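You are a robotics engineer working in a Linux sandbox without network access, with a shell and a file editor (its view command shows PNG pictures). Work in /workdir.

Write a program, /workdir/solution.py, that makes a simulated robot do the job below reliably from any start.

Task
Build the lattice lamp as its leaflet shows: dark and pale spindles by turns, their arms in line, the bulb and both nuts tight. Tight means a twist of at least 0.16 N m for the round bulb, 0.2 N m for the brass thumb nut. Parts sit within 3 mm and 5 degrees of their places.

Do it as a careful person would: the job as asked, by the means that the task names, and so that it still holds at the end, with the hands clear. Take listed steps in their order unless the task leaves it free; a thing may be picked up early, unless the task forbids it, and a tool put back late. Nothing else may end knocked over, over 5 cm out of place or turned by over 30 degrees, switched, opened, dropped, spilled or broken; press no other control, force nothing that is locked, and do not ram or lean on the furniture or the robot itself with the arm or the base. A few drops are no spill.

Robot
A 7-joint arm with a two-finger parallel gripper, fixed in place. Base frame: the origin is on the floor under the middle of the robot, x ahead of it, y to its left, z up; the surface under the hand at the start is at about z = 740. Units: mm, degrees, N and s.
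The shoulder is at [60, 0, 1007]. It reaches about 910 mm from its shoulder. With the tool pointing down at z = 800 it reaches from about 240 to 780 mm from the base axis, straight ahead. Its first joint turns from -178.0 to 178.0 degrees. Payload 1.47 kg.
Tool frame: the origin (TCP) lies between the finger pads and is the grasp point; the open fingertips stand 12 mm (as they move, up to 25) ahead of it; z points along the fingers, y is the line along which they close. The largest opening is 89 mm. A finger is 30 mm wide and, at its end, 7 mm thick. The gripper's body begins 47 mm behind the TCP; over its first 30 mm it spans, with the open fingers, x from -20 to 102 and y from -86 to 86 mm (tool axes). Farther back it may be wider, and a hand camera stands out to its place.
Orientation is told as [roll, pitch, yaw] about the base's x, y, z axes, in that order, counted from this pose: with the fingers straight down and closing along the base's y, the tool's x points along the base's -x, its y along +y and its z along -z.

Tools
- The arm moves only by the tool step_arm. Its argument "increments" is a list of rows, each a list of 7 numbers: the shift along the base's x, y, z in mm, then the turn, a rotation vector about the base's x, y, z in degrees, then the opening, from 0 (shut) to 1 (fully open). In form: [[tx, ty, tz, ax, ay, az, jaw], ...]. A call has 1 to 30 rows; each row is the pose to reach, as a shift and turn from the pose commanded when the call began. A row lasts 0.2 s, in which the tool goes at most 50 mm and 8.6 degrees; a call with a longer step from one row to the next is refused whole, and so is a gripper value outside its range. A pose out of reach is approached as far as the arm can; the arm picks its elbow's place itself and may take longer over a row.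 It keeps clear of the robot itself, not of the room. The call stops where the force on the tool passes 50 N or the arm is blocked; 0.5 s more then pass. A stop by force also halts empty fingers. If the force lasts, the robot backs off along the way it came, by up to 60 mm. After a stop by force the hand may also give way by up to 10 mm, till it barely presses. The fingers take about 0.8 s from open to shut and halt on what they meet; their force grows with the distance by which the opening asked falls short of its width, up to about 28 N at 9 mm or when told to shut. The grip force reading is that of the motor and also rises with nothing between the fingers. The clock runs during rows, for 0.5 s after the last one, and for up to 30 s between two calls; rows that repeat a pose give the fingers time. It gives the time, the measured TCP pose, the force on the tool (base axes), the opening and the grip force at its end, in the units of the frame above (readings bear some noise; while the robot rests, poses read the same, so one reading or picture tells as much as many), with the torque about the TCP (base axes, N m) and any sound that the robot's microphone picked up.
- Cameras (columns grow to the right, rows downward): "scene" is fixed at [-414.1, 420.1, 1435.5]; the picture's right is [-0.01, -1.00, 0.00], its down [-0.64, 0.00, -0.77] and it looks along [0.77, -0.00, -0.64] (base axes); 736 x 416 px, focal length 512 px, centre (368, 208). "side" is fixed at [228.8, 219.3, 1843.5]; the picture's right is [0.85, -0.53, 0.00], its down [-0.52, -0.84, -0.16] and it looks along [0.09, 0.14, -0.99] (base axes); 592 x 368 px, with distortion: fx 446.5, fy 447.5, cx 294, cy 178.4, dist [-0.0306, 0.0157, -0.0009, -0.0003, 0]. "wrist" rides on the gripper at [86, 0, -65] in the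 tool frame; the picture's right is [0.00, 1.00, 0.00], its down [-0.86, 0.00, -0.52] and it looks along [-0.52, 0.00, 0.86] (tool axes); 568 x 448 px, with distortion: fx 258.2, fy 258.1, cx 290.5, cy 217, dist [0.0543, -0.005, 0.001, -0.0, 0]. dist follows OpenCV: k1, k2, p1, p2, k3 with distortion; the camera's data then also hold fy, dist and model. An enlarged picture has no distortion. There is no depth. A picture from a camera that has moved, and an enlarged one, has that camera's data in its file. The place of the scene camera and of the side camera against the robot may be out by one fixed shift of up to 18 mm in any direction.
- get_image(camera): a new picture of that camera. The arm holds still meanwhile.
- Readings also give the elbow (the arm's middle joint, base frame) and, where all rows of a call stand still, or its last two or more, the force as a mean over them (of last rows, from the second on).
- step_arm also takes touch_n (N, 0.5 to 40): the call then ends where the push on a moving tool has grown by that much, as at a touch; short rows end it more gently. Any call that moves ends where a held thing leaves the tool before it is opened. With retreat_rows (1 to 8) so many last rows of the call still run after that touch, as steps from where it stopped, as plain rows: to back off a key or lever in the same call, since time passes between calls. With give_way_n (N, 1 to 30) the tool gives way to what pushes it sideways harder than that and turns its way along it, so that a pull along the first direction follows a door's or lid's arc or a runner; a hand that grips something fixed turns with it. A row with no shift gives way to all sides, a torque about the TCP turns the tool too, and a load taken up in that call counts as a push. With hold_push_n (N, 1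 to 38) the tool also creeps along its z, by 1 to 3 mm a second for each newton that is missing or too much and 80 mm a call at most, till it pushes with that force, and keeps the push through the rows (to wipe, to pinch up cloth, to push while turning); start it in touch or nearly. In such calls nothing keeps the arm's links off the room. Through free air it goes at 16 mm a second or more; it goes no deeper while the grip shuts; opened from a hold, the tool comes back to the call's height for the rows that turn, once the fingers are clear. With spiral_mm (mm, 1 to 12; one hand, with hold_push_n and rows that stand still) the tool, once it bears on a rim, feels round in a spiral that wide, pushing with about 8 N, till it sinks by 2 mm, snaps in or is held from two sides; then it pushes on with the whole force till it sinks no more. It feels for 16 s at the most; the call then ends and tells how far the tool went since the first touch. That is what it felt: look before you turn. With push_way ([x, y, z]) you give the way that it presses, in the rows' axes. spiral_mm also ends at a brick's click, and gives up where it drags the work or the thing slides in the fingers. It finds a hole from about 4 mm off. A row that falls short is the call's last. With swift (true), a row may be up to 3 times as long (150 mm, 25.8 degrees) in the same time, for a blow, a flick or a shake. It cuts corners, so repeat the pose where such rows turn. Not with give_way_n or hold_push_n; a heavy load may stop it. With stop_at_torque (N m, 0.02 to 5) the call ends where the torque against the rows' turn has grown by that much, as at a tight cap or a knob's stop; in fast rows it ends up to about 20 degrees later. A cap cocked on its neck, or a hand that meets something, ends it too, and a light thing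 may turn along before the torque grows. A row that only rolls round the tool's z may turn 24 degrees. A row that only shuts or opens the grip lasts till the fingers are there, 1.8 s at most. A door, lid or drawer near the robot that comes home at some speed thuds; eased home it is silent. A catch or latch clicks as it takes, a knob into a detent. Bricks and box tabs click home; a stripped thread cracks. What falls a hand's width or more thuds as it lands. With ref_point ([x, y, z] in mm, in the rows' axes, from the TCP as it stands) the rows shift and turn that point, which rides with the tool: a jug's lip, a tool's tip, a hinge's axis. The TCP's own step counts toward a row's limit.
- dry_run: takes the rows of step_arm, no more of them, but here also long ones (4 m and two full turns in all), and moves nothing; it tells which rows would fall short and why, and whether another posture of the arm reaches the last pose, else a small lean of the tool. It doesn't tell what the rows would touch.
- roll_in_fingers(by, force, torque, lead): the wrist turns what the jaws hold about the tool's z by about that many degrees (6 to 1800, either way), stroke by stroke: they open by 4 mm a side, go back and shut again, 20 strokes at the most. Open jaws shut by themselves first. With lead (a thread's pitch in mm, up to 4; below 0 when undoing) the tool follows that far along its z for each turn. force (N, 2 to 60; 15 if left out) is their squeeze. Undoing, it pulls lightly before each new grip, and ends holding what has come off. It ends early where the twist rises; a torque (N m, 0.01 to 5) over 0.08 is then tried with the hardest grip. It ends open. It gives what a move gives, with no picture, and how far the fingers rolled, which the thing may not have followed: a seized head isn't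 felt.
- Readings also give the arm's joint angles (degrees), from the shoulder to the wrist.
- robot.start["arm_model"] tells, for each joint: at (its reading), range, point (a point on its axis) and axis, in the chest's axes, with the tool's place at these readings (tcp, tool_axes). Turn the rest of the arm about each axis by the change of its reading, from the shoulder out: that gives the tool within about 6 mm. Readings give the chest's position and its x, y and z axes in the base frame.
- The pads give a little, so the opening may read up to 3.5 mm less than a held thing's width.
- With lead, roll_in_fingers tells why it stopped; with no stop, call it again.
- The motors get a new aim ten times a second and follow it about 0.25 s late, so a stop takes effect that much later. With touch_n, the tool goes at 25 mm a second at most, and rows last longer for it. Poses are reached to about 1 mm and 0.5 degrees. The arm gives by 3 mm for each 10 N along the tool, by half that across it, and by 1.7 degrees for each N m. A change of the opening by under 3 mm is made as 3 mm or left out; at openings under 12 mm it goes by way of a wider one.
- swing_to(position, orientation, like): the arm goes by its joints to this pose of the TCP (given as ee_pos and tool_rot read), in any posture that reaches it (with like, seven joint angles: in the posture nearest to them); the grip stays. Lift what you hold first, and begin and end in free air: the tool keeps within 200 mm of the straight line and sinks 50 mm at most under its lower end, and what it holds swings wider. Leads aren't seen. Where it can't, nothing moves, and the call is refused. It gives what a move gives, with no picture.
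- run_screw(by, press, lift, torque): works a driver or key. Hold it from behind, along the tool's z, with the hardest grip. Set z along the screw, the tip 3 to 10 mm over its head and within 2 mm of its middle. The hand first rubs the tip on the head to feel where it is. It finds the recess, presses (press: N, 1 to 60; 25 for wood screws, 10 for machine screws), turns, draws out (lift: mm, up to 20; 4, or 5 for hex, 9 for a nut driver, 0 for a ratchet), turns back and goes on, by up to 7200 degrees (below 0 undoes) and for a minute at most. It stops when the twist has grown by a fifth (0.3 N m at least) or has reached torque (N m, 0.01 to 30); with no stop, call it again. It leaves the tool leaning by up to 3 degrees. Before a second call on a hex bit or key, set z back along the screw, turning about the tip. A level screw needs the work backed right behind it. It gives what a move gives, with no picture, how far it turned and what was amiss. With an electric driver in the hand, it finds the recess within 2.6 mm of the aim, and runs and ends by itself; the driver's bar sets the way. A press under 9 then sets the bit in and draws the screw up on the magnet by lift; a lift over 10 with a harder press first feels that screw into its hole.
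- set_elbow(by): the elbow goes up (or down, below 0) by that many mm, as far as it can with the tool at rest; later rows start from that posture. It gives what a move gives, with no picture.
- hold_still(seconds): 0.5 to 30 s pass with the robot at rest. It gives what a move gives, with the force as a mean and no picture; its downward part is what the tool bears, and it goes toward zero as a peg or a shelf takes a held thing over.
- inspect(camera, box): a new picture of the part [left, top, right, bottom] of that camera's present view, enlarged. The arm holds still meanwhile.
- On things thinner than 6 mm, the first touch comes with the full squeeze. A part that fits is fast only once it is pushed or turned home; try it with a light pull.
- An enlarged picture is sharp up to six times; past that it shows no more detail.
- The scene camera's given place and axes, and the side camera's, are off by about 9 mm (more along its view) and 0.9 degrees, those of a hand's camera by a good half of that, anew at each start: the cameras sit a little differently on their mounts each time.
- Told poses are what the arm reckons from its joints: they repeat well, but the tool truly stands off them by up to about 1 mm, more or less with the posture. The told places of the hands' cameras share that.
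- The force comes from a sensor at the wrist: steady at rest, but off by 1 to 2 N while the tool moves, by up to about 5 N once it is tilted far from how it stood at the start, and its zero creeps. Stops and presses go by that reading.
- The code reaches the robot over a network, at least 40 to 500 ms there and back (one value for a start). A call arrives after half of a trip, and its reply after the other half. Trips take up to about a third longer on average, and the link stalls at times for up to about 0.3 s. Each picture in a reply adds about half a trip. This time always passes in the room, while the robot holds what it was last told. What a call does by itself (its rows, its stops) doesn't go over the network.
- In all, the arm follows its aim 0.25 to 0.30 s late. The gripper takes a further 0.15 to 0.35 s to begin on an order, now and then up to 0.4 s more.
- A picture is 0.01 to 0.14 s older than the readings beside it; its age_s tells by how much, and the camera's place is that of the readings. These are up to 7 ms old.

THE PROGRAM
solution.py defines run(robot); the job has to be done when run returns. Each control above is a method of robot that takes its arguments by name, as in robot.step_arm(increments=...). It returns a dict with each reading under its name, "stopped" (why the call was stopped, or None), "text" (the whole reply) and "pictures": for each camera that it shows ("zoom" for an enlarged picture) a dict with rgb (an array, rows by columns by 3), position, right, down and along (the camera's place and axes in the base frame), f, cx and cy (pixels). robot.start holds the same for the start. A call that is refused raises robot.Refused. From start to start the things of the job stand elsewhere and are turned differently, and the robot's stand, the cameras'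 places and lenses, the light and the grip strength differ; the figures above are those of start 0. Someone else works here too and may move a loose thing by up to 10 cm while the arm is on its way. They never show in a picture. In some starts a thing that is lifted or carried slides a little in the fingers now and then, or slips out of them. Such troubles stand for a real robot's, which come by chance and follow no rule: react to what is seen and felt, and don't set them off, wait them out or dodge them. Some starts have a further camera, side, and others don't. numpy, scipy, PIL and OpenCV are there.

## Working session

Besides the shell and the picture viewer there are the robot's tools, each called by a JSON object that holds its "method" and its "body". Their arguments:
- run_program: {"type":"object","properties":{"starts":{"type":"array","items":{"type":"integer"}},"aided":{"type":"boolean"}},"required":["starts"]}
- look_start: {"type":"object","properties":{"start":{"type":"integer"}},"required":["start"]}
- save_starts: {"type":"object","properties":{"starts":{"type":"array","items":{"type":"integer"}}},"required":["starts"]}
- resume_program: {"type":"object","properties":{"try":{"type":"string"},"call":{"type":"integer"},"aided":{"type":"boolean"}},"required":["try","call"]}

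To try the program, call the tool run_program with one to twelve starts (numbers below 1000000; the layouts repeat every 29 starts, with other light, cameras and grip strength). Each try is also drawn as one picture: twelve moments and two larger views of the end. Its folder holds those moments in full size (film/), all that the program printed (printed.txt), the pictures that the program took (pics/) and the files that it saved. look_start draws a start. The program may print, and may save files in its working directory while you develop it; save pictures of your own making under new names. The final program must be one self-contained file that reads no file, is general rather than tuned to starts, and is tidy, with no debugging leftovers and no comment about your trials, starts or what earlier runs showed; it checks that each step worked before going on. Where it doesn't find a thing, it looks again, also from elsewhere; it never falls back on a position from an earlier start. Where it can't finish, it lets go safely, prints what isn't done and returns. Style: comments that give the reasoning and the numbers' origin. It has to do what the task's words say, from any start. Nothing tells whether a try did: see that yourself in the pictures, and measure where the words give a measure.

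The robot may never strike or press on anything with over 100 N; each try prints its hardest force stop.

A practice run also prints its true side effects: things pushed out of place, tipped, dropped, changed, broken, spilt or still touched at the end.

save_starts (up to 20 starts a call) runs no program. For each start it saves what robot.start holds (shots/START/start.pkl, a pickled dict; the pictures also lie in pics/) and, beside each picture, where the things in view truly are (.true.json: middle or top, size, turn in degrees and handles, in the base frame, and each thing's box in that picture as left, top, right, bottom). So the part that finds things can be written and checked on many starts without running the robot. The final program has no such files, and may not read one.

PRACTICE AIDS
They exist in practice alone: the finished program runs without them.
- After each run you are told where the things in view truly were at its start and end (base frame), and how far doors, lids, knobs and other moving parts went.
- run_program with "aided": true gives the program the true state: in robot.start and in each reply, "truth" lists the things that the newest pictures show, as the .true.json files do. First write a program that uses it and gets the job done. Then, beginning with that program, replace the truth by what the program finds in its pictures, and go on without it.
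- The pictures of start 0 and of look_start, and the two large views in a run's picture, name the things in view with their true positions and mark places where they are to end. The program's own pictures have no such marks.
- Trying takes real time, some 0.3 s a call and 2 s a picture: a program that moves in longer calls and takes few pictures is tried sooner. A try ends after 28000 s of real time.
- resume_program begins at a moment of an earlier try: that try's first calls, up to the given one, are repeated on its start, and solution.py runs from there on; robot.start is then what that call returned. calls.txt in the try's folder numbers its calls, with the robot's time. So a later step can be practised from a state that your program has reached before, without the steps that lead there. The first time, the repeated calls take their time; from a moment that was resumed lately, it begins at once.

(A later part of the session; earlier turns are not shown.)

```bash
cd /workdir && cat src/70_work.py
```

```text
# ---------------------------------------------------------------------------
# Handling the parts.
# ---------------------------------------------------------------------------
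LOOKOUT = TABLE + 340.      # clears the leaflet, the tallest thing
# Level offsets at which a hole is felt for; the chamfers catch a part from about 1 mm off.
TAPS = np.vstack([np.zeros((1, 3)), circle(1.4, 0., 1.5)[0][::2], circle(2.8, 0., 1.6)[0]])


def squared(seen, planned):
    """A part's pose in the closed hand: the pads centre it, and leave it its place and lean in their plane."""
    change = untwist(seen @ inverse(planned))
    return twist(change * [1, 0, 1, 0, 1, 0]) @ planned


def twin(kind, pose, like):
    """Of the poses in which a part looks as in this one, the nearest to the other."""
    alike = pose @ symmetries(kind)
    return alike[(alike[:, :3, :3] * like[:3, :3]).sum(axis=(1, 2)).argmax()]


def play(thing):
    """How freely a look from the grip's side may move a part; it shows the panel edge on only."""
    if thing.kind == 'panel':
        return doubt([.05, 2., .05, .5, .02, .5], thing.pose)
    return LEVEL if thing.lean < 20 or laid_flat(thing) is not None else FREE


class Worker:
    """Looks for things, takes them and puts them down."""

    def __init__(self, robot):
        self.robot = robot
        self.arm = Arm(robot)
        self.table = Table(self.arm.camera)
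        self.planner = Planner(self.arm, self.table)
        self.held = self.grip = self.in_hand = None
        self.sweeps = 0
        scene = robot.start['pictures']['scene']        # the fixed camera is aimed at the work
        eye, along = np.array(scene['position']), np.array(scene['along'])
        self.middle = eye + along * (TABLE - eye[2]) / along[2]

    def rise(self):
        """Straight up, to above everything on the table."""
        arm = self.arm
        arm.follow(self.planner.within_reach(arm.line(arm.pose, shift(z=max(0., LOOKOUT - arm.pose[2, 3])) @ arm.pose)))
        arm.raise_elbow()
        self.track()

    def travel(self, target, loosely=False):
        arm = self.arm
        if abs(arm.joints[2]) > 85:
            # At 420 mm from the first joint the upper arm stands upright, so it can turn on the spot.
            self.go(arm.from_polar(arm.polar(arm.pose) * [1, 0, 0, 0, 0, 1] + [0, 420., LOOKOUT + 70., 0, 0, 0]))
            arm.untwist_shoulder()
        self.go(target)
        self.check('the pose is out of reach' if arm.steps(arm.pose, target, 5., 3.) > 1 and not loosely else None)

    def go(self, target):
        arm = self.arm
        arm.raise_elbow()
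        self.track()
        for leg in self.planner.way(target, self.held):
            if len(leg) > 1 or arm.steps(arm.pose, leg[0], 1., .5) > 1:
                self.check(arm.follow(leg))
        arm.raise_elbow()

    def track(self):
        if self.held:
            self.held.pose = self.arm.pose @ self.in_hand

    def check(self, stopped):
        """Raise a hitch if a move was cut short or the part is out of the hand."""
        self.track()
        if self.held and (self.arm.opening < max(self.grip.width - 5., 1.) or 'left' in (stopped or '')):
            self.table.things.remove(self.held)
            self.held = None
            raise Hitch('the part slipped out')
        if stopped:
            raise Hitch(stopped)

    def sweep(self):
        """Pictures of the whole table from two arcs round the robot, each time from a little elsewhere."""
        arm, views = self.arm, []
        middle = bearing(self.middle - arm.shoulder) + (0, 6, -4)[self.sweeps % 3]
        self.sweeps += 1
        self.rise()
        arm.set_opening(FULL_OPENING)
        for azimuth, distance, heading in ([(14 * k - 9, 400., 90) for k in range(-4, 5)]
                                           + [(11 * k + 6, 590., -90) for k in range(5, -6, -1)]):
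            lookout = hand_pose((distance, 0., LOOKOUT), heading, -15.)
            arm.follow(arm.arc(arm.pose, shift(*arm.shoulder[:2]) @ turn('z', middle + azimuth) @ lookout))
            views.append(arm.wide())
        return views

    def study(self, spot, reach, count):
        """Enlarged pictures of a spot's surroundings from several sides."""
        views = []
        self.rise()
        self.arm.set_opening(FULL_OPENING)
        for pose in self.planner.vantages(spot, 330., count):
            self.travel(pose, loosely=True)
            views.append(self.arm.zoom([spot], reach))
            align(views[-1], self.table.landmarks(), self.table.things)
        return views

    def survey(self):
        """Find the plinth, learn from it how the camera sits, and find all else."""
        arm, table = self.arm, self.table
        while not table.plinth:
            if self.sweeps == 3:
                raise Hitch('the plinth is not to be seen')
            views = self.sweep()
            table.find_plinth(views, self.middle)
        table.things = [table.plinth]
        fingers = []
        for opening in (50., 20.):
            arm.set_opening(opening)
            fingers.append(arm.zoom(apply(arm.pose, finger_outline(50.).ends.reshape(-1, 3)), 8.))
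        table.calibrate(views, fingers)
        table.recognise(views, table.plinth.centre, 720.)
        self.search(KIT)

    def search(self, kinds):
        """Look for what is missing: closely where the pictures gave a hint of it, then on the whole table."""
        table = self.table
        for sweep in (False, True):
            if sweep and any(map(table.missing, kinds)):
                views = self.sweep()
                table.follow_plinth(views)
                table.review(views, table.plinth.centre, 620.)
            for spot in table.hints(kinds):
                if any(map(table.missing, kinds)):
                    table.recognise(self.study(spot, 110., 4), spot, 130.)

    def picture(self, thing, margin):
        return self.arm.zoom(apply(thing.pose, thing.shape.skin), margin)

    def confirm(self, thing, views):
        """Raise a hitch, and forget the thing, if the pictures do not show it."""
        if match(thing, views, self.table.others(thing))[0] < (THERE if len(views) > 2 else .45):
            self.table.things.remove(thing)
            self.table.refuted.append(thing)
            raise Hitch('the part is not where it was', thing.centre)

    def look(self, thing):
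        """Fit a loose thing from close by."""
        table, view = self.table, self.picture(thing, 12.)
        if thing.kind == 'panel':
            fit(thing, [view], table.others(thing), play(thing))
        else:
            table.settle(thing, [view], 5.)
        if 'spindle' in thing.kind and thing.lean < 20:
            table.find_arms(thing, [view])
        self.confirm(thing, [view])
        return view

    def take(self, plan, view):
        """Come down on a part, look once more and lift it."""
        arm, thing, grip = self.arm, plan.thing, plan.grip
        tool = plan.source @ grip.tool
        self.planner.failures[thing, grip] += 1.5       # should it come to this part again, another grip is tried
        self.check(arm.glide(shift(z=50) @ tool))
        self.check(arm.glide(tool, 5., touch_n=6.))
        close = self.picture(thing, 8.)
        fit(thing, [view, close], self.table.others(thing), play(thing), (1.5, 1., .6, .4, .3))
        self.confirm(thing, [view, close])
        arm.set_opening(0.)
        arm.rest()
        if abs(arm.opening - grip.width) > min(3.2, grip.width - 1.):
            raise Hitch('the fingers did not close on the part')
        source = twin(thing.kind, thing.pose, plan.source)
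        self.held, self.grip, self.in_hand = thing, grip, squared(inverse(arm.pose) @ source, inverse(grip.tool))
        self.check(arm.glide(shift(z=20) @ arm.aim, 5., touch_n=12.))
        self.check(arm.glide(shift(z=30) @ arm.aim, 15.))
        if self.table.over_plinth(source[:3, 3]):
            self.rise()

    def look_in_hand(self, view):
        """See whether the part has slid between the pads; the round bulb may also have rolled sideways."""
        thing, tool = self.held, self.arm.pose
        self.track()
        others, ball = self.table.others(thing), thing.kind == 'bulb'
        pivot, waist = tool @ shift(*apply(self.in_hand, self.grip.point)), shift(*self.grip.point)
        count = match(thing, [view], others)[1]
        scores = {thing: evidence(thing, [view], others)}
        # The more a trial may change, the more it has to gain; seen end on, a turn only heaps up edges.
        for leans, rolls, spread, handicap in (([0], [0], .1, .12), (range(-12, 13, 2), range(-9, 10, 3), 3., .16)):
            trial = Thing(thing.kind, thing.pose)
            best_of(trial, [pivot @ turn('y', lean) @ inverse(pivot) @ thing.pose @ waist @ turn('x', roll) @ inverse(waist)
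                            for lean in leans for roll in (rolls if ball else [0])],
                    grid(9., 1.)[:, [0, 2, 1]] @ tool[:3, :3].T, [view], others, .8)
            spreads = [2., 1., 2., spread, spread, spread] if ball else [2., .1, 2., .1, spread, .1]
            fit(trial, [view], others, doubt(spreads, tool), (1.2, .7, .5, .4, .3, .3))
            scores[trial] = evidence(trial, [view], others, count) - handicap * count
        self.in_hand = inverse(tool) @ max(scores, key=scores.get).pose
        self.track()
        if match(thing, [view], others)[0] < .4:
            raise Hitch('the part sits askew in the hand')

    def look_along_panel(self, view):
        """Of the held panel the camera sees one narrow end; where that stops tells how it has turned in the fingers."""
        panel = self.held
        self.track()
        others, pivot = self.table.others(panel), panel.pose @ shift(*self.grip.point)
        fit(panel, [view], others, doubt([.02, 1.5, .02, 1., .02, .02], panel.pose), (2., 1.2, .7, .5, .4, .3))
        heights = np.arange(-70., 70., .5)
        end = apply(panel.pose, np.outer(heights, UP) + [panel.shape.solids[0].half[0], 0, 0])
        yellow = sample(view.tone, view.project(end)[0])[:, 2]
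        foot = end[20 + np.convolve(yellow, np.repeat([1., -1.], 20), 'valid').argmax()]
        angles = np.arange(-10., 10., .1)
        poses = [pivot @ turn('y', angle) @ inverse(pivot) @ panel.pose for angle in angles]
        corners = view.project(np.array([apply(pose, [panel.shape.solids[0].half[0], 0, 0]) for pose in poses]))[0]
        panel.pose = poses[np.linalg.norm(corners - view.project(foot)[0], axis=1).argmin()]
        self.in_hand = inverse(self.arm.pose) @ panel.pose

    def carry(self, plan, height):
        """Bring the held part this high over its goal and look at both; gives the goal as then seen."""
        arm, thing, base, goal = self.arm, self.held, plan.base, plan.goal
        self.travel(shift(z=height) @ goal @ inverse(self.in_hand))
        foot = thing.shape.skin[thing.shape.skin[:, 2] < 1.]
        view = arm.zoom(np.vstack([apply(thing.pose, thing.shape.skin), apply(shift(z=-28.) @ thing.pose, foot)]), 14.)
        self.check(None)
        if thing.kind != 'panel':
            self.look_in_hand(view)
        elif self.grip.final:
            self.look_along_panel(view)
        if base:
            relative = inverse(base.pose) @ goal
            share, count = self.table.refit(base, [view], doubt([1., 1., .3, .05, .05, .2]))
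            if share < .35 and count > 40:
                raise Hitch('the place is not where it was')
            goal = base.pose @ relative
        if not self.planner.has_room(thing, goal @ inverse(self.in_hand), self.grip.gap):
            raise Hitch('as the part now sits, the hand has no room')
        return goal

    def press(self, tool, mm, force):
        """Go to the pose until the part touches; tells how far above the pose that was."""
        stopped = self.arm.glide(tool, mm, touch_n=force)
        self.check(None if 'as much as was asked' in (stopped or '') else stopped)
        return self.arm.pose[2, 3] - tool[2, 3]

    def enter(self, tool, entry):
        """Bring the part 4.5 mm into a hole that it meets so far above the tool's pose; gives that pose, corrected.

        The arm gives 3 mm for 10 N, so a part that misses bears on the rim with 15 N at most."""
        arm = self.arm
        self.press(shift(z=entry + 4.) @ tool, 5., 6.)
        force, torque = arm.force, arm.torque
        for tap in TAPS:
            if tap.any():
                self.check(arm.follow([shift(z=entry + 3.) @ aimed, shift(*tap[:2], entry + 3.) @ tool]))
            aimed = shift(*tap) @ tool
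            for _ in range(4):
                above = self.press(shift(z=entry - 4.5) @ aimed, 1.5, 14.)
                push = arm.force - force
                end_caught = self.held.shape.radius > 100 and abs((arm.torque - torque) @ tool[:3, 1]) > .25
                if above < 1.4 and push[2] < 3.5 and not end_caught:
                    return aimed
                if np.linalg.norm(push[:2]) < 1.:
                    break
                aimed = shift(*.8 * unit(push[:2])) @ aimed       # the chamfer pushes toward the hole's middle
        raise Hitch('the part does not go in')

    def lower(self, goal, entries):
        """Bring the held part down to the goal, through each hole that it meets on the way."""
        arm, tool = self.arm, goal @ inverse(self.in_hand)
        self.check(arm.glide(shift(z=arm.pose[2, 3] - tool[2, 3]) @ tool, 10.))
        for entry in entries:
            tool = self.enter(tool, entry)
        if arm.pose[2, 3] - tool[2, 3] > 7:
            self.press(shift(z=4.) @ tool, 5., 8.)
        force = arm.force
        for depth in (2., 4.5, 7.):
            if self.press(shift(z=-depth) @ tool, 1.5, 9.) > depth + 2.5:
                raise Hitch('the part does not go home')
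            if arm.force[2] - force[2] > 1.5 or arm.pose[2, 3] > tool[2, 3] + 1. - depth:
                break
        return arm.force - force

    def release(self, pose):
        """Let go of the part, which then has this pose, and back off."""
        arm = self.arm
        arm.set_opening(self.grip.gap)
        if self.held:
            self.held.pose, self.held = pose, None
        arm.glide(shift(z=15) @ arm.aim, 5.)
        arm.glide(shift(z=35) @ arm.aim, 15.)

    def deliver(self, plan, height, put):
        """Carry the part over its goal and put it in; after a miss it is looked at anew, as it may have slid."""
        goal = self.carry(plan, height)
        hover = self.arm.pose[2, 3]
        try:
            put(goal)
        except Hitch:
            if not self.held:
                raise
            self.check(self.arm.glide(shift(z=hover - self.arm.pose[2, 3]) @ self.arm.pose, 5.))
            goal = self.carry(plan._replace(goal=goal), height)
            put(goal)
        return goal

    def stand(self, plan):
        """Stand the held part at a station."""
        entries = [TABLE + plan.base.shape.skin[:, 2].max() - plan.goal[2, 3]] if plan.base else []
        self.release(self.deliver(plan, sum(entries) + 20., lambda goal: self.lower(goal, entries)))

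    def change_grip(self, grip):
        """Stand the panel on the table and move the fingers along it, open so little that they keep it upright."""
        arm, panel = self.arm, self.held
        pose = self.planner.footing(panel, (self.grip, grip))
        self.travel(shift(z=25.) @ pose @ inverse(self.in_hand))
        self.lower(pose, ())
        arm.set_opening(grip.gap)
        self.check(arm.glide(pose @ shift(self.grip.point[0] - grip.point[0], 0, -5.) @ grip.tool, 12.))
        self.check(arm.glide(pose @ grip.tool, 10.))
        arm.rest()
        arm.set_opening(0.)
        arm.rest()
        self.grip, self.in_hand = grip, squared(inverse(arm.pose) @ pose, inverse(grip.tool))
        self.check(arm.glide(shift(z=30) @ arm.aim, 8.))

    def set_down(self):
        """Be rid of the held part: at a station, or failing that by laying it on the bare table."""
        thing = self.held
        try:
            self.rise()
            plan = self.planner.aside(thing, self.grip, False)
            if plan and np.isfinite(plan.cost):
                self.stand(plan)
        except Hitch as hitch:
            print(f'setting the {thing.kind} aside: {hitch}')
        if self.held:
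            self.rise()
            plan = self.planner.aside(thing, self.grip, True)
            if not plan:
                raise Hitch('there is no room to lay the part down')
            tool = plan.goal @ inverse(self.in_hand)
            self.travel(shift(z=25.) @ tool, loosely=True)
            self.press(shift(z=-15.) @ tool, 3., 4.)
            self.release(plan.goal)
            self.table.things.remove(thing)     # it may topple, so it is looked for anew
```

```bash
cd /workdir && cat src/80_build.py
```

```text
# ---------------------------------------------------------------------------
# Building the lamp.
# ---------------------------------------------------------------------------
# A place gives a part's pose in the plinth's frame, the heights over it at which the part meets a hole
# or rod, and the pose against it in which the hand's work on the part ends.
Place = collections.namedtuple('Place', 'name kind pose entries before', defaults=((), np.eye(4)))
THREADS = {'bulb': (2.8, .16), 'nut': (1.25, .2)}       # lead, and the twist that the task asks for
PATIENCE = 7        # hitches at one place
MIDDLE_RAIL = shift(0, ROW, BAR_TOP + POST_LENGTH)


class Builder(Worker):
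    """Works through the leaflet."""

    def __init__(self, robot):
        super().__init__(robot)
        self.places = []
        self.tight = set()      # the names of the places whose thread was felt to be tight

    def read_leaflet(self):
        """The leaflet's steps in their order."""
        def away(x):
            return np.linalg.norm((apply(self.table.plinth.pose, [x, ROW, 0]) - self.arm.shoulder)[:2])

        # The hand leans away from the rods and toward the robot, so outer and far spindles go first.
        holes = sorted(range(-2, 3), key=lambda k: (abs(k) < 2, -away(k * PITCH)))
        rods = (('left', -ROD_X), ('right', ROD_X))
        places = [Place('bulb', 'bulb', shift(0, SOCKET_Y, 56.4), (SOCKET_TOP - 64.4,), shift(z=8.))]
        for level, rail_name, floor, colours in (('lower', 'middle rail', BAR_TOP, ('dark', 'pale')),
                                                 ('upper', 'top rail', MIDDLE_RAIL[2, 3] + 20, ('pale', 'dark'))):
            places += [Place(f'{level} {side} post', 'post', shift(x, ROW, floor), (ROD_TOP - floor,)) for side, x in rods]
            places += [Place(f'{level} spindle {k + 3}', colours[k % 2] + ' spindle',
                             shift(k * PITCH, ROW, floor - TENON), (TENON,)) for k in holes]
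            places.append(Place(rail_name, rail_name, shift(0, ROW, floor + POST_LENGTH),
                                (ROD_TOP - floor - POST_LENGTH, TENON)))
        places += [Place(f'{side} nut', 'nut', shift(x, ROW, 202.), (), shift(z=7.)) for side, x in rods]
        # The finger behind the top rail needs the panel leaning back, so it is let go 6 mm over the slot's floor.
        self.places = places + [Place('panel', 'panel', shift(0, SLOT_Y, SLOT_FLOOR), (SLOT_TOP - SLOT_FLOOR - 6.,),
                                      shift(z=10.) @ turn('x', -3.) @ shift(z=-4.))]

    def undone(self):
        return [place for place in self.places if all(thing.place != place.name for thing in self.table.things)]

    def layer(self, place):
        """The posts and spindles that stand free when this place's turn has come."""
        before = itertools.takewhile(lambda other: other is not place, self.places)
        return list(itertools.takewhile(lambda other: other.name.startswith(('lower', 'upper')), list(before)[::-1]))

    def goal(self, place):
        """What carries the place, and the part's pose there."""
        plinth = self.table.plinth
        if place.name.startswith('upper spindle'):
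            rail = self.table.all('middle rail')[0]
            return rail, twin(rail.kind, rail.pose, plinth.pose) @ inverse(MIDDLE_RAIL) @ place.pose
        return plinth, plinth.pose @ place.pose

    @staticmethod
    def hover(place):
        """The height over its goal at which a part is looked at: clear of its neighbours' arms, or of the rod."""
        return max(place.entries, default=0.) + (28. if 'spindle' in place.kind else 14.)

    def plan(self, place, things, begun=None):
        """The best plan for getting one of the things into the place; any that lie on the plinth go first."""
        base, goal = self.goal(place)
        plans = [self.planner.plan(thing, goal @ place.before, base, self.hover(place), begun) for thing in things]
        plans = [plan for plan in plans if np.isfinite(plan.cost)]
        if not plans:
            raise Hitch('no grip has room', things[0].centre) if things else Hitch('no such part is to be seen')
        return min(plans, key=lambda plan: (not self.table.over_plinth(plan.thing.centre), plan.cost))

    def fetch(self, place):
        """Take a part for the place, planning anew on what a close look shows."""
        arm, table = self.arm, self.table
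        for panel in table.loose('panel') if place.kind == 'panel' else ():
            views = self.study(panel.centre, 130., 3)
            fit(panel, views, table.others(panel), FREE, (8., 6., 4., 3., 2.))
            table.find_lean(panel, views)
            self.confirm(panel, views)
        plan = self.plan(place, table.loose(place.kind))
        for _ in range(4):
            tool = plan.source @ plan.grip.tool
            arm.set_opening(plan.grip.gap + 3.)
            self.travel(shift(z=60) @ tool)
            view = self.look(plan.thing)
            plan = self.plan(place, [plan.thing], plan.grip)
            if arm.steps(tool, plan.source @ plan.grip.tool, 15., 12.) < 1 and plan.grip.gap < arm.opening + 1.:
                self.take(plan, view)
                return plan
        raise Hitch('the looks do not agree')

    def slot_in(self, goal):
        """The slot is barely longer than the panel, so one corner goes in first and is drawn to the slot's end."""
        arm = self.arm

        def at(along, height, tilt=3.):
            corner = goal @ shift(90.)
            return (shift(z=height) @ corner @ shift(along, across) @ turn('y', tilt) @ inverse(corner)
                    @ goal @ inverse(self.in_hand))

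        def resisted(tool, mm):
            self.press(tool, mm, 4.)
            touched = arm.reply['stopped']
            arm.rest()
            return touched or abs((arm.torque - torque) @ tool[:3, 1]) > .18 or arm.force[2] - force[2] > 2.

        # The slot's mouth lies 11 mm over the goal and takes the panel from 1.6 mm off; the stops at its ends reach to 7.
        for across in (0., 2., -2., 4., -4.):
            self.check(arm.glide(at(-7., 15.), 6.))
            arm.rest()
            force, torque = arm.force, arm.torque
            if not resisted(at(-7., 1.5), 1.5):
                break
            self.check(arm.glide(at(-7., 15.), 6.))
        else:
            raise Hitch('the panel does not go in')
        for along in np.arange(-4., 8., 1.2):
            if resisted(at(along, 1.5), 1.5):
                break
        if resisted(at(along - 1., 0., 0.), 1.5) and resisted(at(along - 2., 0., 0.), 1.5):
            raise Hitch('an end of the panel is caught')

    def put_panel(self, place, plan):
        """The panel can't be laid aside, so after a miss it is squared up on the table and brought anew."""
        for attempt in range(4):
            if attempt or not plan.final:
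                self.change_grip(grips('panel')[0])
            base, goal = self.goal(place)
            goal = self.planner.rate(Relief(self.table.others(self.held)), 'panel', goal @ place.before, [self.grip], 30.)[1][0]
            try:
                return self.slot_in(self.carry(plan._replace(base=base, goal=goal), self.hover(place)))
            except Hitch as hitch:
                if not self.held or attempt == 3:
                    raise
                print(f'{place.name}: {hitch}')
                self.rise()

    def centre_nut(self, goal):
        """Set the nut on the rod's tip, and follow the tip's push until it sits centred."""
        for _ in range(4):
            push = self.lower(goal, ())
            if np.linalg.norm(push[:2]) < 2.:
                return
            goal = shift(*.6 * unit(push[:2])) @ goal
            self.check(self.arm.glide(shift(z=3.) @ self.arm.pose, 2.))
        self.lower(goal, ())

    def start_thread(self):
        """The fingers roll about the tool's axis, so a part that has slid is turned till its thread holds, and taken anew."""
        arm, axis = self.arm, shift(*self.held.pose[:3, 3])
        self.check(arm.glide(axis @ turn('z', -45.) @ inverse(axis) @ arm.aim, 12.))
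        arm.set_opening(self.grip.gap)
        self.in_hand = inverse(self.grip.tool)
        self.check(arm.glide(axis @ turn('z', bearing(self.held.pose[:3, 0])) @ self.grip.tool, 6.))

    def tighten(self, place):
        """Screw the part in the fingers down until the wrist feels the twist, with some to spare."""
        if self.held and self.arm.steps(self.in_hand, inverse(self.grip.tool), 2.5, 1.5) > 1:
            self.start_thread()
        lead, twist_asked = THREADS[place.kind]
        spare = 1.4
        for _ in range(int(10. / lead) + 3):        # the threads are 8 mm long
            stopped = self.arm.command('roll_in_fingers', by=360, force=15, torque=spare * twist_asked, lead=lead)
            if 'rose to the torque' in (stopped or ''):
                self.tight.add(place.name)
                break
            if 'nothing' in (stopped or ''):
                break
            spare = 1.15 if stopped else spare

    def right_panel(self, place):
        """The slot lets the panel lean so far that its middle is 4.7 mm off.  Upright it stays so, but
        a nudge often sends it over to the other side, so it is looked at after each one."""
        arm, goal, opening, height = self.arm, self.goal(place)[1], 64., 2 * SHAPES['panel'].centre[2]
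        # The rear finger works between the crest and a nut; the other one passes in front of the lattice.
        tools = [goal @ hand_pose((x, -opening / 2, height + fingertip(opening)), heading)
                 for x, heading in ((70., 0.), (-70., 180.))]
        tool = tools[self.planner.easiest([shift(z=65.) @ tool for tool in tools], opening)]

        def at(back, up):
            """The pose with the rear pad's tip so far from the middle of the upright panel's top edge."""
            return shift(*back * goal[:3, 1] + up * UP) @ tool

        arm.set_opening(opening)
        self.travel(at(14., 65.))
        for nudge in range(30):
            self.check(arm.glide(at(14., 9.), 5., touch_n=4.))
            self.robot.hold_still(seconds=2.)       # it rocks for a while
            panel = self.sight(place, [self.picture(Thing('panel', goal), 14.)])
            edge = apply(inverse(goal) @ panel.pose, height * UP)[1] if panel else 0.
            if abs(edge) < 4.6:
                return
            if edge > 0:
                # It tips onto its foot by itself once its top edge is within 3 mm of upright.
                self.check(arm.glide(at(14., -5.), 3., touch_n=3.))
                self.check(arm.glide(at(3.6 - .5 * (nudge % 4), -5.), .5))
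            else:
                # No finger fits between it and the rail, so the fingertip bears on its edge and takes it along.
                self.check(arm.glide(at(edge - 2.5, 5.), 5., touch_n=4.))
                self.press(at(edge - 2.5, -4.), .6, 3.)
                for way in (-.6 * UP, (2.5 - edge) * goal[:3, 1], 5. * UP):
                    self.check(arm.glide(shift(*way) @ arm.aim, 1.))

    def push_flat(self, spindle):
        """Square a spindle between the rails by a light push of the shut fingertips on the flat of its block."""
        arm = self.arm
        arm.set_opening(0.)
        # The hand leans away from the rail; its leading corner lies 16 mm aside and 2 mm behind the tips.
        options = [(side[:3, 1], side @ hand_pose((0, 8.75, 40.), 90. * np.sign(tilt), tilt)
                    @ shift(16. * np.sign(tilt), 0, 2. - fingertip(0.)))
                   for side in (spindle.pose, spindle.pose @ turn('z', 180.)) for tilt in (30., 40., 50., -40., -50.)]
        outward, tool = options[self.planner.easiest([shift(*16. * way) @ pose for way, pose in options], 2.)]
        self.travel(shift(*16. * outward) @ tool)
        self.check(arm.glide(shift(*5. * outward) @ tool, 3., touch_n=3.))
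        self.press(shift(*-5. * outward) @ tool, .5, 3.)
        self.check(arm.glide(shift(*16. * outward) @ tool, 3.))

    def line_up_arms(self):
        """A spindle between the rails may turn by some degrees while the nuts are tightened."""
        table = self.table
        for _ in range(3):
            views, askew = self.study(apply(table.plinth.pose, MIDDLE_RAIL[:3, 3] + 10. * UP), 110., 4), []
            for spindle in table.all('dark spindle') + table.all('pale spindle'):
                seen, others = Thing(spindle.kind, spindle.pose), table.others(spindle)
                best_of(seen, [seen.pose @ turn('z', yaw) for yaw in range(-24, 25, 4)], np.zeros((1, 3)), views, others, 1.)
                fit(seen, views, others, doubt([1., 1., .5, .5, .5, 5.]), (1.2, .7, .5, .4, .3))
                askew += [spindle] * bool(angle_between(seen.pose[:3, 0], spindle.pose[:3, 0]) > 2.8)
            if not askew:
                return
            for spindle in askew:
                self.push_flat(spindle)

    def install(self, place):
        """Get a part into the place and see that it sits there."""
        goal = self.goal(place)[1]
        started = [thing for thing in self.table.loose(place.kind)
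                   if place.kind in THREADS and np.linalg.norm((thing.pose - goal)[:2, 3]) < 4.]
        if started:
            plan = self.plan(place, started)
            tool, self.grip = shift(z=(plan.thing.pose - plan.goal)[2, 3]) @ plan.goal @ plan.grip.tool, plan.grip
            self.arm.set_opening(plan.grip.gap)
            self.travel(shift(z=20.) @ tool)
            self.check(self.arm.glide(tool, 5., touch_n=6.))
        else:
            for _ in range(3):
                plan = self.fetch(place)
                if plan.final or place.kind == 'panel':
                    break
                self.stand(plan)
            else:
                raise Hitch('the part cannot be brought to a grip that fits')
            if place.kind == 'panel':
                self.put_panel(place, plan)
            elif place.kind == 'nut':
                self.deliver(plan, self.hover(place), self.centre_nut)
            else:
                self.deliver(plan, self.hover(place), lambda goal: self.lower(goal, place.entries))
        if place.kind in THREADS:
            self.tighten(place)
        plan.thing.pose = self.goal(place)[1]
        self.release(plan.thing.pose)
        if place.kind == 'panel':
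            self.right_panel(place)
            views = self.study(plan.thing.centre, 130., 3)
        else:
            views = [self.picture(plan.thing, 10.)]
            align(views[0], self.table.landmarks(plan.thing), self.table.things)
        if not self.judge(place, views):
            raise Hitch('the part is not seen to sit right', goal[:3, 3])

    def sight(self, place, views):
        """The part at or near the place as the pictures show it, if they show one."""
        table, goal = self.table, self.goal(place)[1]
        thing = Thing(place.kind, goal)
        table.things = [other for other in table.things
                        if other.kind != thing.kind or np.linalg.norm(other.centre - thing.centre) > 20.]
        if place.kind == 'panel':
            table.find_lean(thing, views)
        else:
            best_of(thing, [goal], np.arange(0., 11., 1.5)[:, None] * UP, views, table.things, 1.)
            if 'spindle' in thing.kind:
                table.find_arms(thing, views)
            spreads = [.3, .3, 3., .1, .1, .1] if place.kind in THREADS else [1.5, 1.5, 1.5, 1.5, 1.5, 5.]
            fit(thing, views, table.things, doubt(spreads))
        if match(thing, views, table.things)[0] < (THERE if len(views) > 1 else .5):
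            return None
        table.things.append(thing)
        return thing

    def judge(self, place, views):
        """Tell whether a part sits right at the place; one that only sits near it counts as loose."""
        thing, goal = self.sight(place, views), self.goal(place)[1]
        if not thing:
            return False
        # Within the task's 3 mm and 5 degrees, less what the pictures may be out by.  The panel is
        # judged at its foot, as taking it out again would not cure a lean.
        mark, most = (np.zeros(3), 4.6) if place.kind == 'panel' else (thing.shape.centre, 3.2)
        seen = twin(thing.kind, thing.pose, goal)
        off = np.linalg.norm(apply(seen, mark) - apply(goal, mark))
        turned = angle_between(seen[:3, 0], goal[:3, 0]) if len(symmetries(thing.kind)) < 24 else 0.
        if off < 2.6 and max(turned, angle_between(seen[:3, 2], UP)) < most:
            if place.kind not in THREADS or place.name in self.tight:
                thing.place, thing.pose = place.name, goal
        return bool(thing.place)

    def check_layer(self, rail):
        """Before a rail shuts them in, see that the posts and spindles still sit right."""
        spot = apply(self.table.plinth.pose @ rail.pose, [0, 0, -25.])
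        views = self.study(spot, 130., 3)
        if not all([self.judge(place, views) for place in self.layer(rail)]):
            raise Hitch('a part under it does not sit right', spot)

    def recover(self, place, spot):
        """After a hitch: get clear with an empty hand, and see how things stand where it happened."""
        table = self.table
        self.empty_hand()
        at_lamp = table.over_plinth(spot, 60.)
        views = self.study(spot + 60. * at_lamp * UP, 170., 5)
        if at_lamp:
            table.follow_plinth(views)
            for other in self.layer(place) + [place]:
                self.judge(other, views)
        table.review(views, spot, 140.)     # things are moved by 100 mm at most
        self.search(PARTS)

    def empty_hand(self):
        if self.held:
            self.set_down()
        if not self.arm.jaw:
            self.arm.set_opening(self.arm.opening + 12.)
        self.rise()

    def build(self):
        """Work through the places; after a hitch, put things in order and go on from the first one undone."""
        hitches = collections.Counter()
        upset = spot = None
        while self.undone() and max(hitches.values(), default=0) < PATIENCE:
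            place = upset or self.undone()[0]
            try:
                if upset:
                    self.recover(place, spot)
                else:
                    if 'rail' in place.kind:
                        self.check_layer(place)
                    elif place.kind == 'panel' and hitches[place.name] < 3:
                        self.line_up_arms()
                    self.install(place)
                upset = None
            except (Hitch, self.robot.Refused) as hitch:
                print(f'{place.name}: {hitch}')
                hitches[place.name] += 1
                upset, spot = place, getattr(hitch, 'spot', None)
                spot = np.r_[(self.arm.pose[:3, 3] if spot is None else spot)[:2], TABLE + 20.]


def run(robot):
    builder = Builder(robot)
    try:
        builder.survey()
        builder.read_leaflet()
        builder.build()
        builder.empty_hand()
    except (Hitch, robot.Refused) as hitch:
        print(f'stopped: {hitch}')
    if not builder.places:
        print('nothing is built')
    elif builder.undone():
        print('not done: ' + ', '.join(place.name for place in builder.undone()))
    else:
        print('the lamp is built')
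```

```bash
cd /workdir && cat src/50_arm.py src/45_grips.py
```

```text
# ---------------------------------------------------------------------------
# Moving the arm.
# ---------------------------------------------------------------------------
TOOL_DOWN = turn('y', 180.)     # the pose that told orientations are counted from
FULL_OPENING = 89.
SPAN = 646.     # from shoulder to wrist, with the elbow still bent by 10 degrees


class Arm:
    """The robot's controls in terms of tool poses."""

    def __init__(self, robot):
        self.robot = robot
        self.jaw, self.elbow_roll = 1., 0.
        self.note(robot.start)
        self.aim, self.free_force = self.pose, np.zeros(3)
        model = robot.start['arm_model']
        self.shoulder = np.array(robot.start['chest position']) + model['point'][0]
        self.camera = Camera(robot.start['pictures']['wrist'], self.pose)

    def note(self, reply):
        self.reply = reply
        self.pose = shift(*reply['ee_pos'])
        self.pose[:3, :3] = Rotation.from_euler('xyz', reply['tool_rot'], degrees=True).as_matrix()
        self.pose = self.pose @ TOOL_DOWN
        self.opening = reply['gripper_width']
        self.force, self.torque = np.array(reply['wrist_force']), np.array(reply['ft_torque'])
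        self.joints = np.array(reply['joint angles'])
        return reply['stopped']

    def rest(self):
        """Let the arm settle, which takes it longer than a call lasts, and read where it is.

        Rows count from the pose last commanded, which the joints' steps of 0.1 degrees miss by up to
        0.5 mm.  So that aim is kept track of, and drawn only part of the way to each reading."""
        self.note(self.robot.hold_still(seconds=.5))
        miss = untwist(inverse(self.aim) @ self.pose)
        if np.linalg.norm(self.force - self.free_force) < 4:
            self.aim = self.aim @ twist(miss * (.4 if np.linalg.norm(miss[:3]) < 1.3 else .8))

    def view(self, picture):
        return View(picture, self.pose, self.opening, self.camera)

    def wide(self):
        self.rest()
        return self.view(self.robot.get_image(camera='wrist')['pictures']['wrist'])

    def zoom(self, points, margin=12.):
        """An enlarged picture of the points and so many mm around them."""
        self.rest()
        camera = self.camera
        local = apply(inverse(self.pose @ camera.mount @ camera.error), points)
        scale = camera.f / np.maximum(local[:, 2:], 20.)
        uv = camera.middle + scale * local[:, :2]
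        low, high = np.clip([(uv - scale * margin).min(axis=0), (uv + scale * margin).max(axis=0)], 0, camera.size)
        size = camera.size * np.clip(((high - low) / camera.size).max(), .2, 1.)
        corner = np.clip((low + high - size) / 2, 0, camera.size - size)
        box = [int(v) for v in np.r_[corner, corner + size]]
        return self.view(self.robot.inspect(camera='wrist', box=box)['pictures']['zoom'])

    def posture(self, T):
        """Wrist point, forearm direction, distance from the shoulder, wrist bend and roll, elbow up.

        From the arm's model: upper arm 298, forearm 351 with its axis 12.7 degrees off the line
        to the elbow, and a wrist that lies 247 behind the TCP and 76 beside the tool's axis."""
        z, x = T[..., :3, 2], T[..., :3, 0]
        wrist = knuckle = T[..., :3, 3] - 247 * z
        for _ in range(5):
            line = wrist - self.shoulder
            span = np.linalg.norm(line, axis=-1)
            corner = np.arccos(np.clip((span ** 2 + 351 ** 2 - 298 ** 2) / (2 * 351 * span), -1, 1))
            pitch = (np.arcsin(line[..., 2] / span) - corner - np.radians(12.7))[..., None]
            forearm = np.cos(pitch) * unit(line * [1, 1, 0]) + np.sin(pitch) * UP
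            cos = (forearm * z).sum(axis=-1)
            outward = np.cross(z, unit(np.cross(UP, line)))
            across = forearm - cos[..., None] * z
            forward = (across * outward).sum(axis=-1)
            # As the wrist straightens and bends back, the arm keeps to the plane of shoulder and tool.
            beside = unit(across + np.maximum(.4 - forward, 0.)[..., None] * outward)
            wrist = knuckle - 76 * beside
        roll = np.arctan2((np.cross(beside, x) * z).sum(axis=-1), (beside * x).sum(axis=-1))
        return wrist, forearm, span, np.degrees(np.arctan2(forward, cos)), np.degrees(roll)

    def strain(self, T):
        """A cost for each pose that grows toward the arm's limits and is endless beyond them."""
        wrist, forearm, span, bend, roll = self.posture(T)
        sideways = np.degrees(np.arcsin(np.clip((T[..., :3, 2] * unit(np.cross(UP, forearm))).sum(axis=-1), -1, 1)))
        near = np.minimum(*(np.linalg.norm((P - self.shoulder)[..., :2], axis=-1) for P in (wrist, T[..., :3, 3])))
        # Each limit with the stretch before it over which the cost rises to 1.
        limits = [(span, SPAN, 28.), (np.abs(roll), 181., 35.), (-bend, 10., 45.), (bend, 135., 20.),
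                  (np.abs(sideways), 80., 45.), (-near, -170., 70.)]
        return sum(np.where(value < limit, np.maximum(1 - (limit - value) / stretch, 0.), np.inf)
                   for value, limit, stretch in limits)

    def polar(self, T):
        """A pose as bearing and distance from the first joint, height, the tool's lean (2) and its roll."""
        line = T[:3, 3] - self.shoulder
        R = turn('z', -bearing(line))[:3, :3] @ T[:3, :3]
        axis = np.cross(-UP, R[:, 2])
        lean = unit(axis) * angle_between(-UP, R[:, 2])
        upright = Rotation.from_rotvec(-lean, degrees=True).as_matrix() @ R
        return np.array([bearing(line), np.hypot(*line[:2]), T[2, 3], lean[0], lean[1], -bearing(upright[:, 0])])

    def from_polar(self, v):
        lean = twist(np.r_[0, 0, 0, np.radians(v[3:5]), 0])
        return (shift(*self.shoulder[:2], v[2]) @ turn('z', v[0]) @ shift(v[1]) @ lean
                @ turn('z', -v[5]) @ turn('x', 180.))

    def arc(self, start, end):
        """Poses round the first joint; the roll takes the way that the last joint allows."""
        a, b = self.polar(start), self.polar(end)
        a[5] = self.joints[6] + wrap(a[5] - self.joints[6])
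        roll = self.posture(end)[4]
        b[5] = roll + wrap(b[5] - roll)
        fine = [self.from_polar(a + t * (b - a)) for t in np.linspace(0, 1, 9)]
        count = 8 * max(self.steps(p, q, 42., 7.5) for p, q in zip(fine, fine[1:]))
        return [self.from_polar(a + t * (b - a)) for t in np.linspace(0, 1, int(count) + 2)[1:]]

    @staticmethod
    def steps(start, end, mm, degrees):
        change = untwist(inverse(start) @ end)
        return max(np.linalg.norm(change[:3]) / mm, np.degrees(np.linalg.norm(change[3:])) / degrees)

    def line(self, start, end, mm=35.):
        count = int(self.steps(start, end, mm, min(7.5, mm / 3))) + 1
        spin = untwist(inverse(start) @ end) * [0, 0, 0, 1, 1, 1]
        return [shift(*t * (end[:3, 3] - start[:3, 3])) @ start @ twist(t * spin)
                for t in np.linspace(0, 1, count + 1)[1:]]

    def rows(self, poses, origin):
        return [[float(v) for v in np.r_[T[:3, 3] - origin[:3, 3],
                                         np.degrees(untwist(T @ inverse(origin))[3:]), self.jaw]] for T in poses]

    def command(self, control, **arguments):
        """Run one of the controls that choose their own way; tells why it stopped."""
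        stopped = self.note(getattr(self.robot, control)(**arguments))
        self.aim = self.pose
        return stopped

    def follow(self, poses, **options):
        """Go through the poses; tells why the arm stopped, if it did."""
        while poses:
            # A call's turn is kept under half a turn, where rotation vectors flip.
            count = 1
            while count < min(len(poses), 30) and self.steps(self.aim, poses[count], 1e9, 150.) < 1:
                count += 1
            stopped = self.note(self.robot.step_arm(increments=self.rows(poses[:count], self.aim), **options))
            lost = stopped or 'hold_push_n' in options or self.steps(poses[count - 1], self.pose, 10., 4.) > 1
            self.aim = self.pose if lost else poses[count - 1]
            if stopped:
                return stopped
            poses = poses[count:]
        return None

    def glide(self, target, mm=35., **options):
        return self.follow(self.line(self.aim, target, mm), **options)

    def raise_elbow(self):
        """The arm's model holds with the elbow on top; it drifts from there on long ways."""
        roll = self.joints[2]
        if 20 < abs(roll) < 160 and abs(roll - self.elbow_roll) > 15 and abs(self.joints[1]) > 12:
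            self.command('set_elbow', by=200)
            self.elbow_roll = self.joints[2]

    def untwist_shoulder(self):
        """Swing to the same tool pose with the third joint back at its middle; needs free air."""
        like = [bearing(self.pose[:3, 3] - self.shoulder), 0., 0., self.joints[3], 0., *self.joints[5:]]
        with contextlib.suppress(self.robot.Refused):       # then the arm works on as it is
            self.command('swing_to', position=self.reply['ee_pos'], orientation=self.reply['tool_rot'],
                         like=[float(angle) for angle in like])

    def set_opening(self, width):
        self.jaw = float(np.clip(width / FULL_OPENING, 0., 1.))
        return self.follow([self.aim])


# ---------------------------------------------------------------------------
# Ways to hold the parts, and the room that the hand needs.
# ---------------------------------------------------------------------------
def hand_pose(place, heading, tilt=0.):
    """Tool pose with the camera's side toward the heading; a positive tilt lowers that side."""
    return shift(*place) @ turn('z', heading) @ turn('y', tilt) @ turn('x', 180.)


class Grip:
    """The tool's pose in a part's frame.

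    The point lies on the pads, 'depth' behind the tips and 'aside' toward the camera.  A final grip
    is one that the part may be built in with; the others only serve to stand it up within reach."""

    def __init__(self, point, width, depth, tilt, heading=0., aside=0., cost=0., final=True, skew=0.):
        self.tool = (shift(*point) @ turn('x', skew) @ hand_pose((0, 0, 0), heading, tilt)
                     @ shift(-aside, 0., depth - fingertip(width)))
        self.point, self.width, self.tilt, self.final = point, width, tilt, final
        self.gap = width + (10. if width > 6 else 4.)       # the opening before and after; the panel has little room
        self.cost = cost + (tilt / 40.) ** 2 * .5 + abs(aside) / 16.


@functools.lru_cache(None)
def grips(kind):
    if 'spindle' in kind:
        # Flat on the block the pads fix the arms' line; on the top bead and collar they leave the heading free.
        found = [Grip((0, 0, 40), 17.5, 10, tilt) for tilt in range(-50, 51, 10)]
        found += [Grip((0, 0, 40), 17.5, 4, tilt, cost=.4) for tilt in range(-20, 21, 10)]
        found += [Grip((0, 0, 60), 16.6, 6, tilt, heading, np.clip(tilt / 3.5, -9, 9), .5, False)
                  for tilt in (-45, -30, -15, 15, 30, 45) for heading in range(30, 151, 15)]
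        found += [Grip((0, 0, 64), 16.6, 4, tilt, 90, -np.sign(tilt) * aside, 1., False)
                  for tilt, aside in ((60, 8), (-60, 8), (75, 6), (-75, 6), (90, 0), (-90, 0))]
    elif kind == 'post':
        found = [Grip((0, 0, 44), 23.6, 16, tilt) for tilt in range(-60, 61, 10)]
        found += [Grip((0, 0, 51), 23.6, 6, tilt, aside=-np.sign(tilt) * 8, cost=.5) for tilt in (-75, -60, -45, 45, 60, 75)]
    elif kind == 'bulb':
        # At a tilt near -53 the globe hides the cap from the camera.
        found = [Grip((0, 0, BULB_WAIST), 44.8, 12, tilt, cost=2.5 * (abs(tilt + 53) < 25), final=tilt == 0)
                 for tilt in range(-120, 121, 12)]
        found += [Grip((0, 0, BULB_WAIST), 44.8, 8, tilt, cost=3., final=False, skew=skew)
                  for tilt in range(-135, 136, 15) for skew in (-28, 28)]
    elif kind == 'nut':
        found = [Grip((0, 0, 7), 26., 4.5, tilt, cost=1.5 * abs(tilt)) for tilt in (0, -1.5, 1.5, -3, 3)]
        found += [Grip((0, 0, 9), 26., 3, tilt, aside=np.sign(tilt) * 8, final=False) for tilt in (-30, 30)]
    elif kind == 'panel':
        # Behind the top rail the fingers only have room upright, between the crest and a nut.  There the
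        # camera stands out beyond the panel's end and sees its foot.
        found = [Grip((70, 0, 143.5), 3., 6, 0)]
        found += [Grip((x, 0, 138), 3., 11, tilt, cost=abs(x - 30) / 150, final=False)
                  for x in (-76, -40, 0, 40, 76) for tilt in range(-75, 76, 15)]
    else:
        found = [Grip((x, 0, 3 + 16 * np.sin(np.radians(abs(tilt)))), 28., 0, tilt, cost=abs(x) / 30)
                 for x in range(-60, 61, 15) for tilt in range(-30, 31, 15)]
    body = hand_points(0)[1]
    return [grip for grip in found if SHAPES[kind].distance(apply(grip.tool, body)).min() > 5.]


@functools.lru_cache(None)
def symmetries(kind):
    """The moves after which a part looks and fits as before."""
    turns = [turn('z', angle) for angle in range(0, 360, 15 if kind in ('post', 'bulb', 'nut') else 180)]
    if kind == 'post' or 'spindle' in kind:
        middle = shift(*SHAPES[kind].centre)
        turns += [middle @ turn('y', 180.) @ inverse(middle) @ T for T in turns]
    return np.array(turns)


@functools.lru_cache(None)
def hand_points(opening):
    """Points on the fingers, and on the rest of the hand up to the wrist, in the tool's frame."""
    wrist = Lathe([(50, -295), (50, -185)])
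    return tuple(thinned(np.vstack([apply(solid.at, solid.skin(step)) for solid in solids]), .8 * step)
                 for solids, step in ((finger_boxes(opening), 4.5), (HAND_BODY + [wrist], 8.)))


class Relief:
    """The height of whatever stands on the table, widened by a few margins.

    Nothing is taken to be hollow underneath, so a pose that is clear can be left straight up."""
    CELL = 1.25
    MARGINS = (2., 4., 8., 15.)

    def __init__(self, things):
        P = np.vstack([apply(thing.pose, thing.shape.skin) for thing in things])
        self.corner = P[:, :2].min(axis=0) - 30.
        cells = ((P[:, :2] - self.corner) / self.CELL).astype(int)
        heights = np.zeros(cells.max(axis=0) + 24, np.int16)
        np.maximum.at(heights, tuple(cells.T), np.round(10 * (P[:, 2] - TABLE)).astype(np.int16))
        self.maps = [cv2.dilate(heights, cv2.getStructuringElement(cv2.MORPH_ELLIPSE, (2 * round(m / self.CELL) + 1,) * 2))
                     for m in self.MARGINS]

    def room(self, poses, points):
        """For each pose, the widest margin that the points keep; 0 where they touch."""
        poses = np.asarray(poses, np.float32)
        room = np.zeros(len(poses))
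        for first in range(0, len(poses), 200):
            T = poses[first:first + 200]
            x, y, z = (T[:, :3, :3] @ points.T.astype(np.float32) + T[:, :3, 3:]).transpose(1, 0, 2)
            rows, columns = (np.clip((v - np.float32(c)) / self.CELL, 0, n - 1).astype(np.int32)
                             for v, c, n in zip((x, y), self.corner, self.maps[0].shape))
            cells = rows * self.maps[0].shape[1] + columns
            for margin, heights in zip(self.MARGINS, self.maps):
                over = (z - heights.ravel()[cells] / np.float32(10)).min(axis=1) - TABLE
                room[first:first + 200][over > margin / 2] = margin
        return room

    def crowding(self, poses, points):
        """A cost for each pose that grows as its margin shrinks."""
        room = self.room(poses, points)
        return np.where(room > 0, 6. / np.maximum(room, 1.) - .4, np.inf)
```

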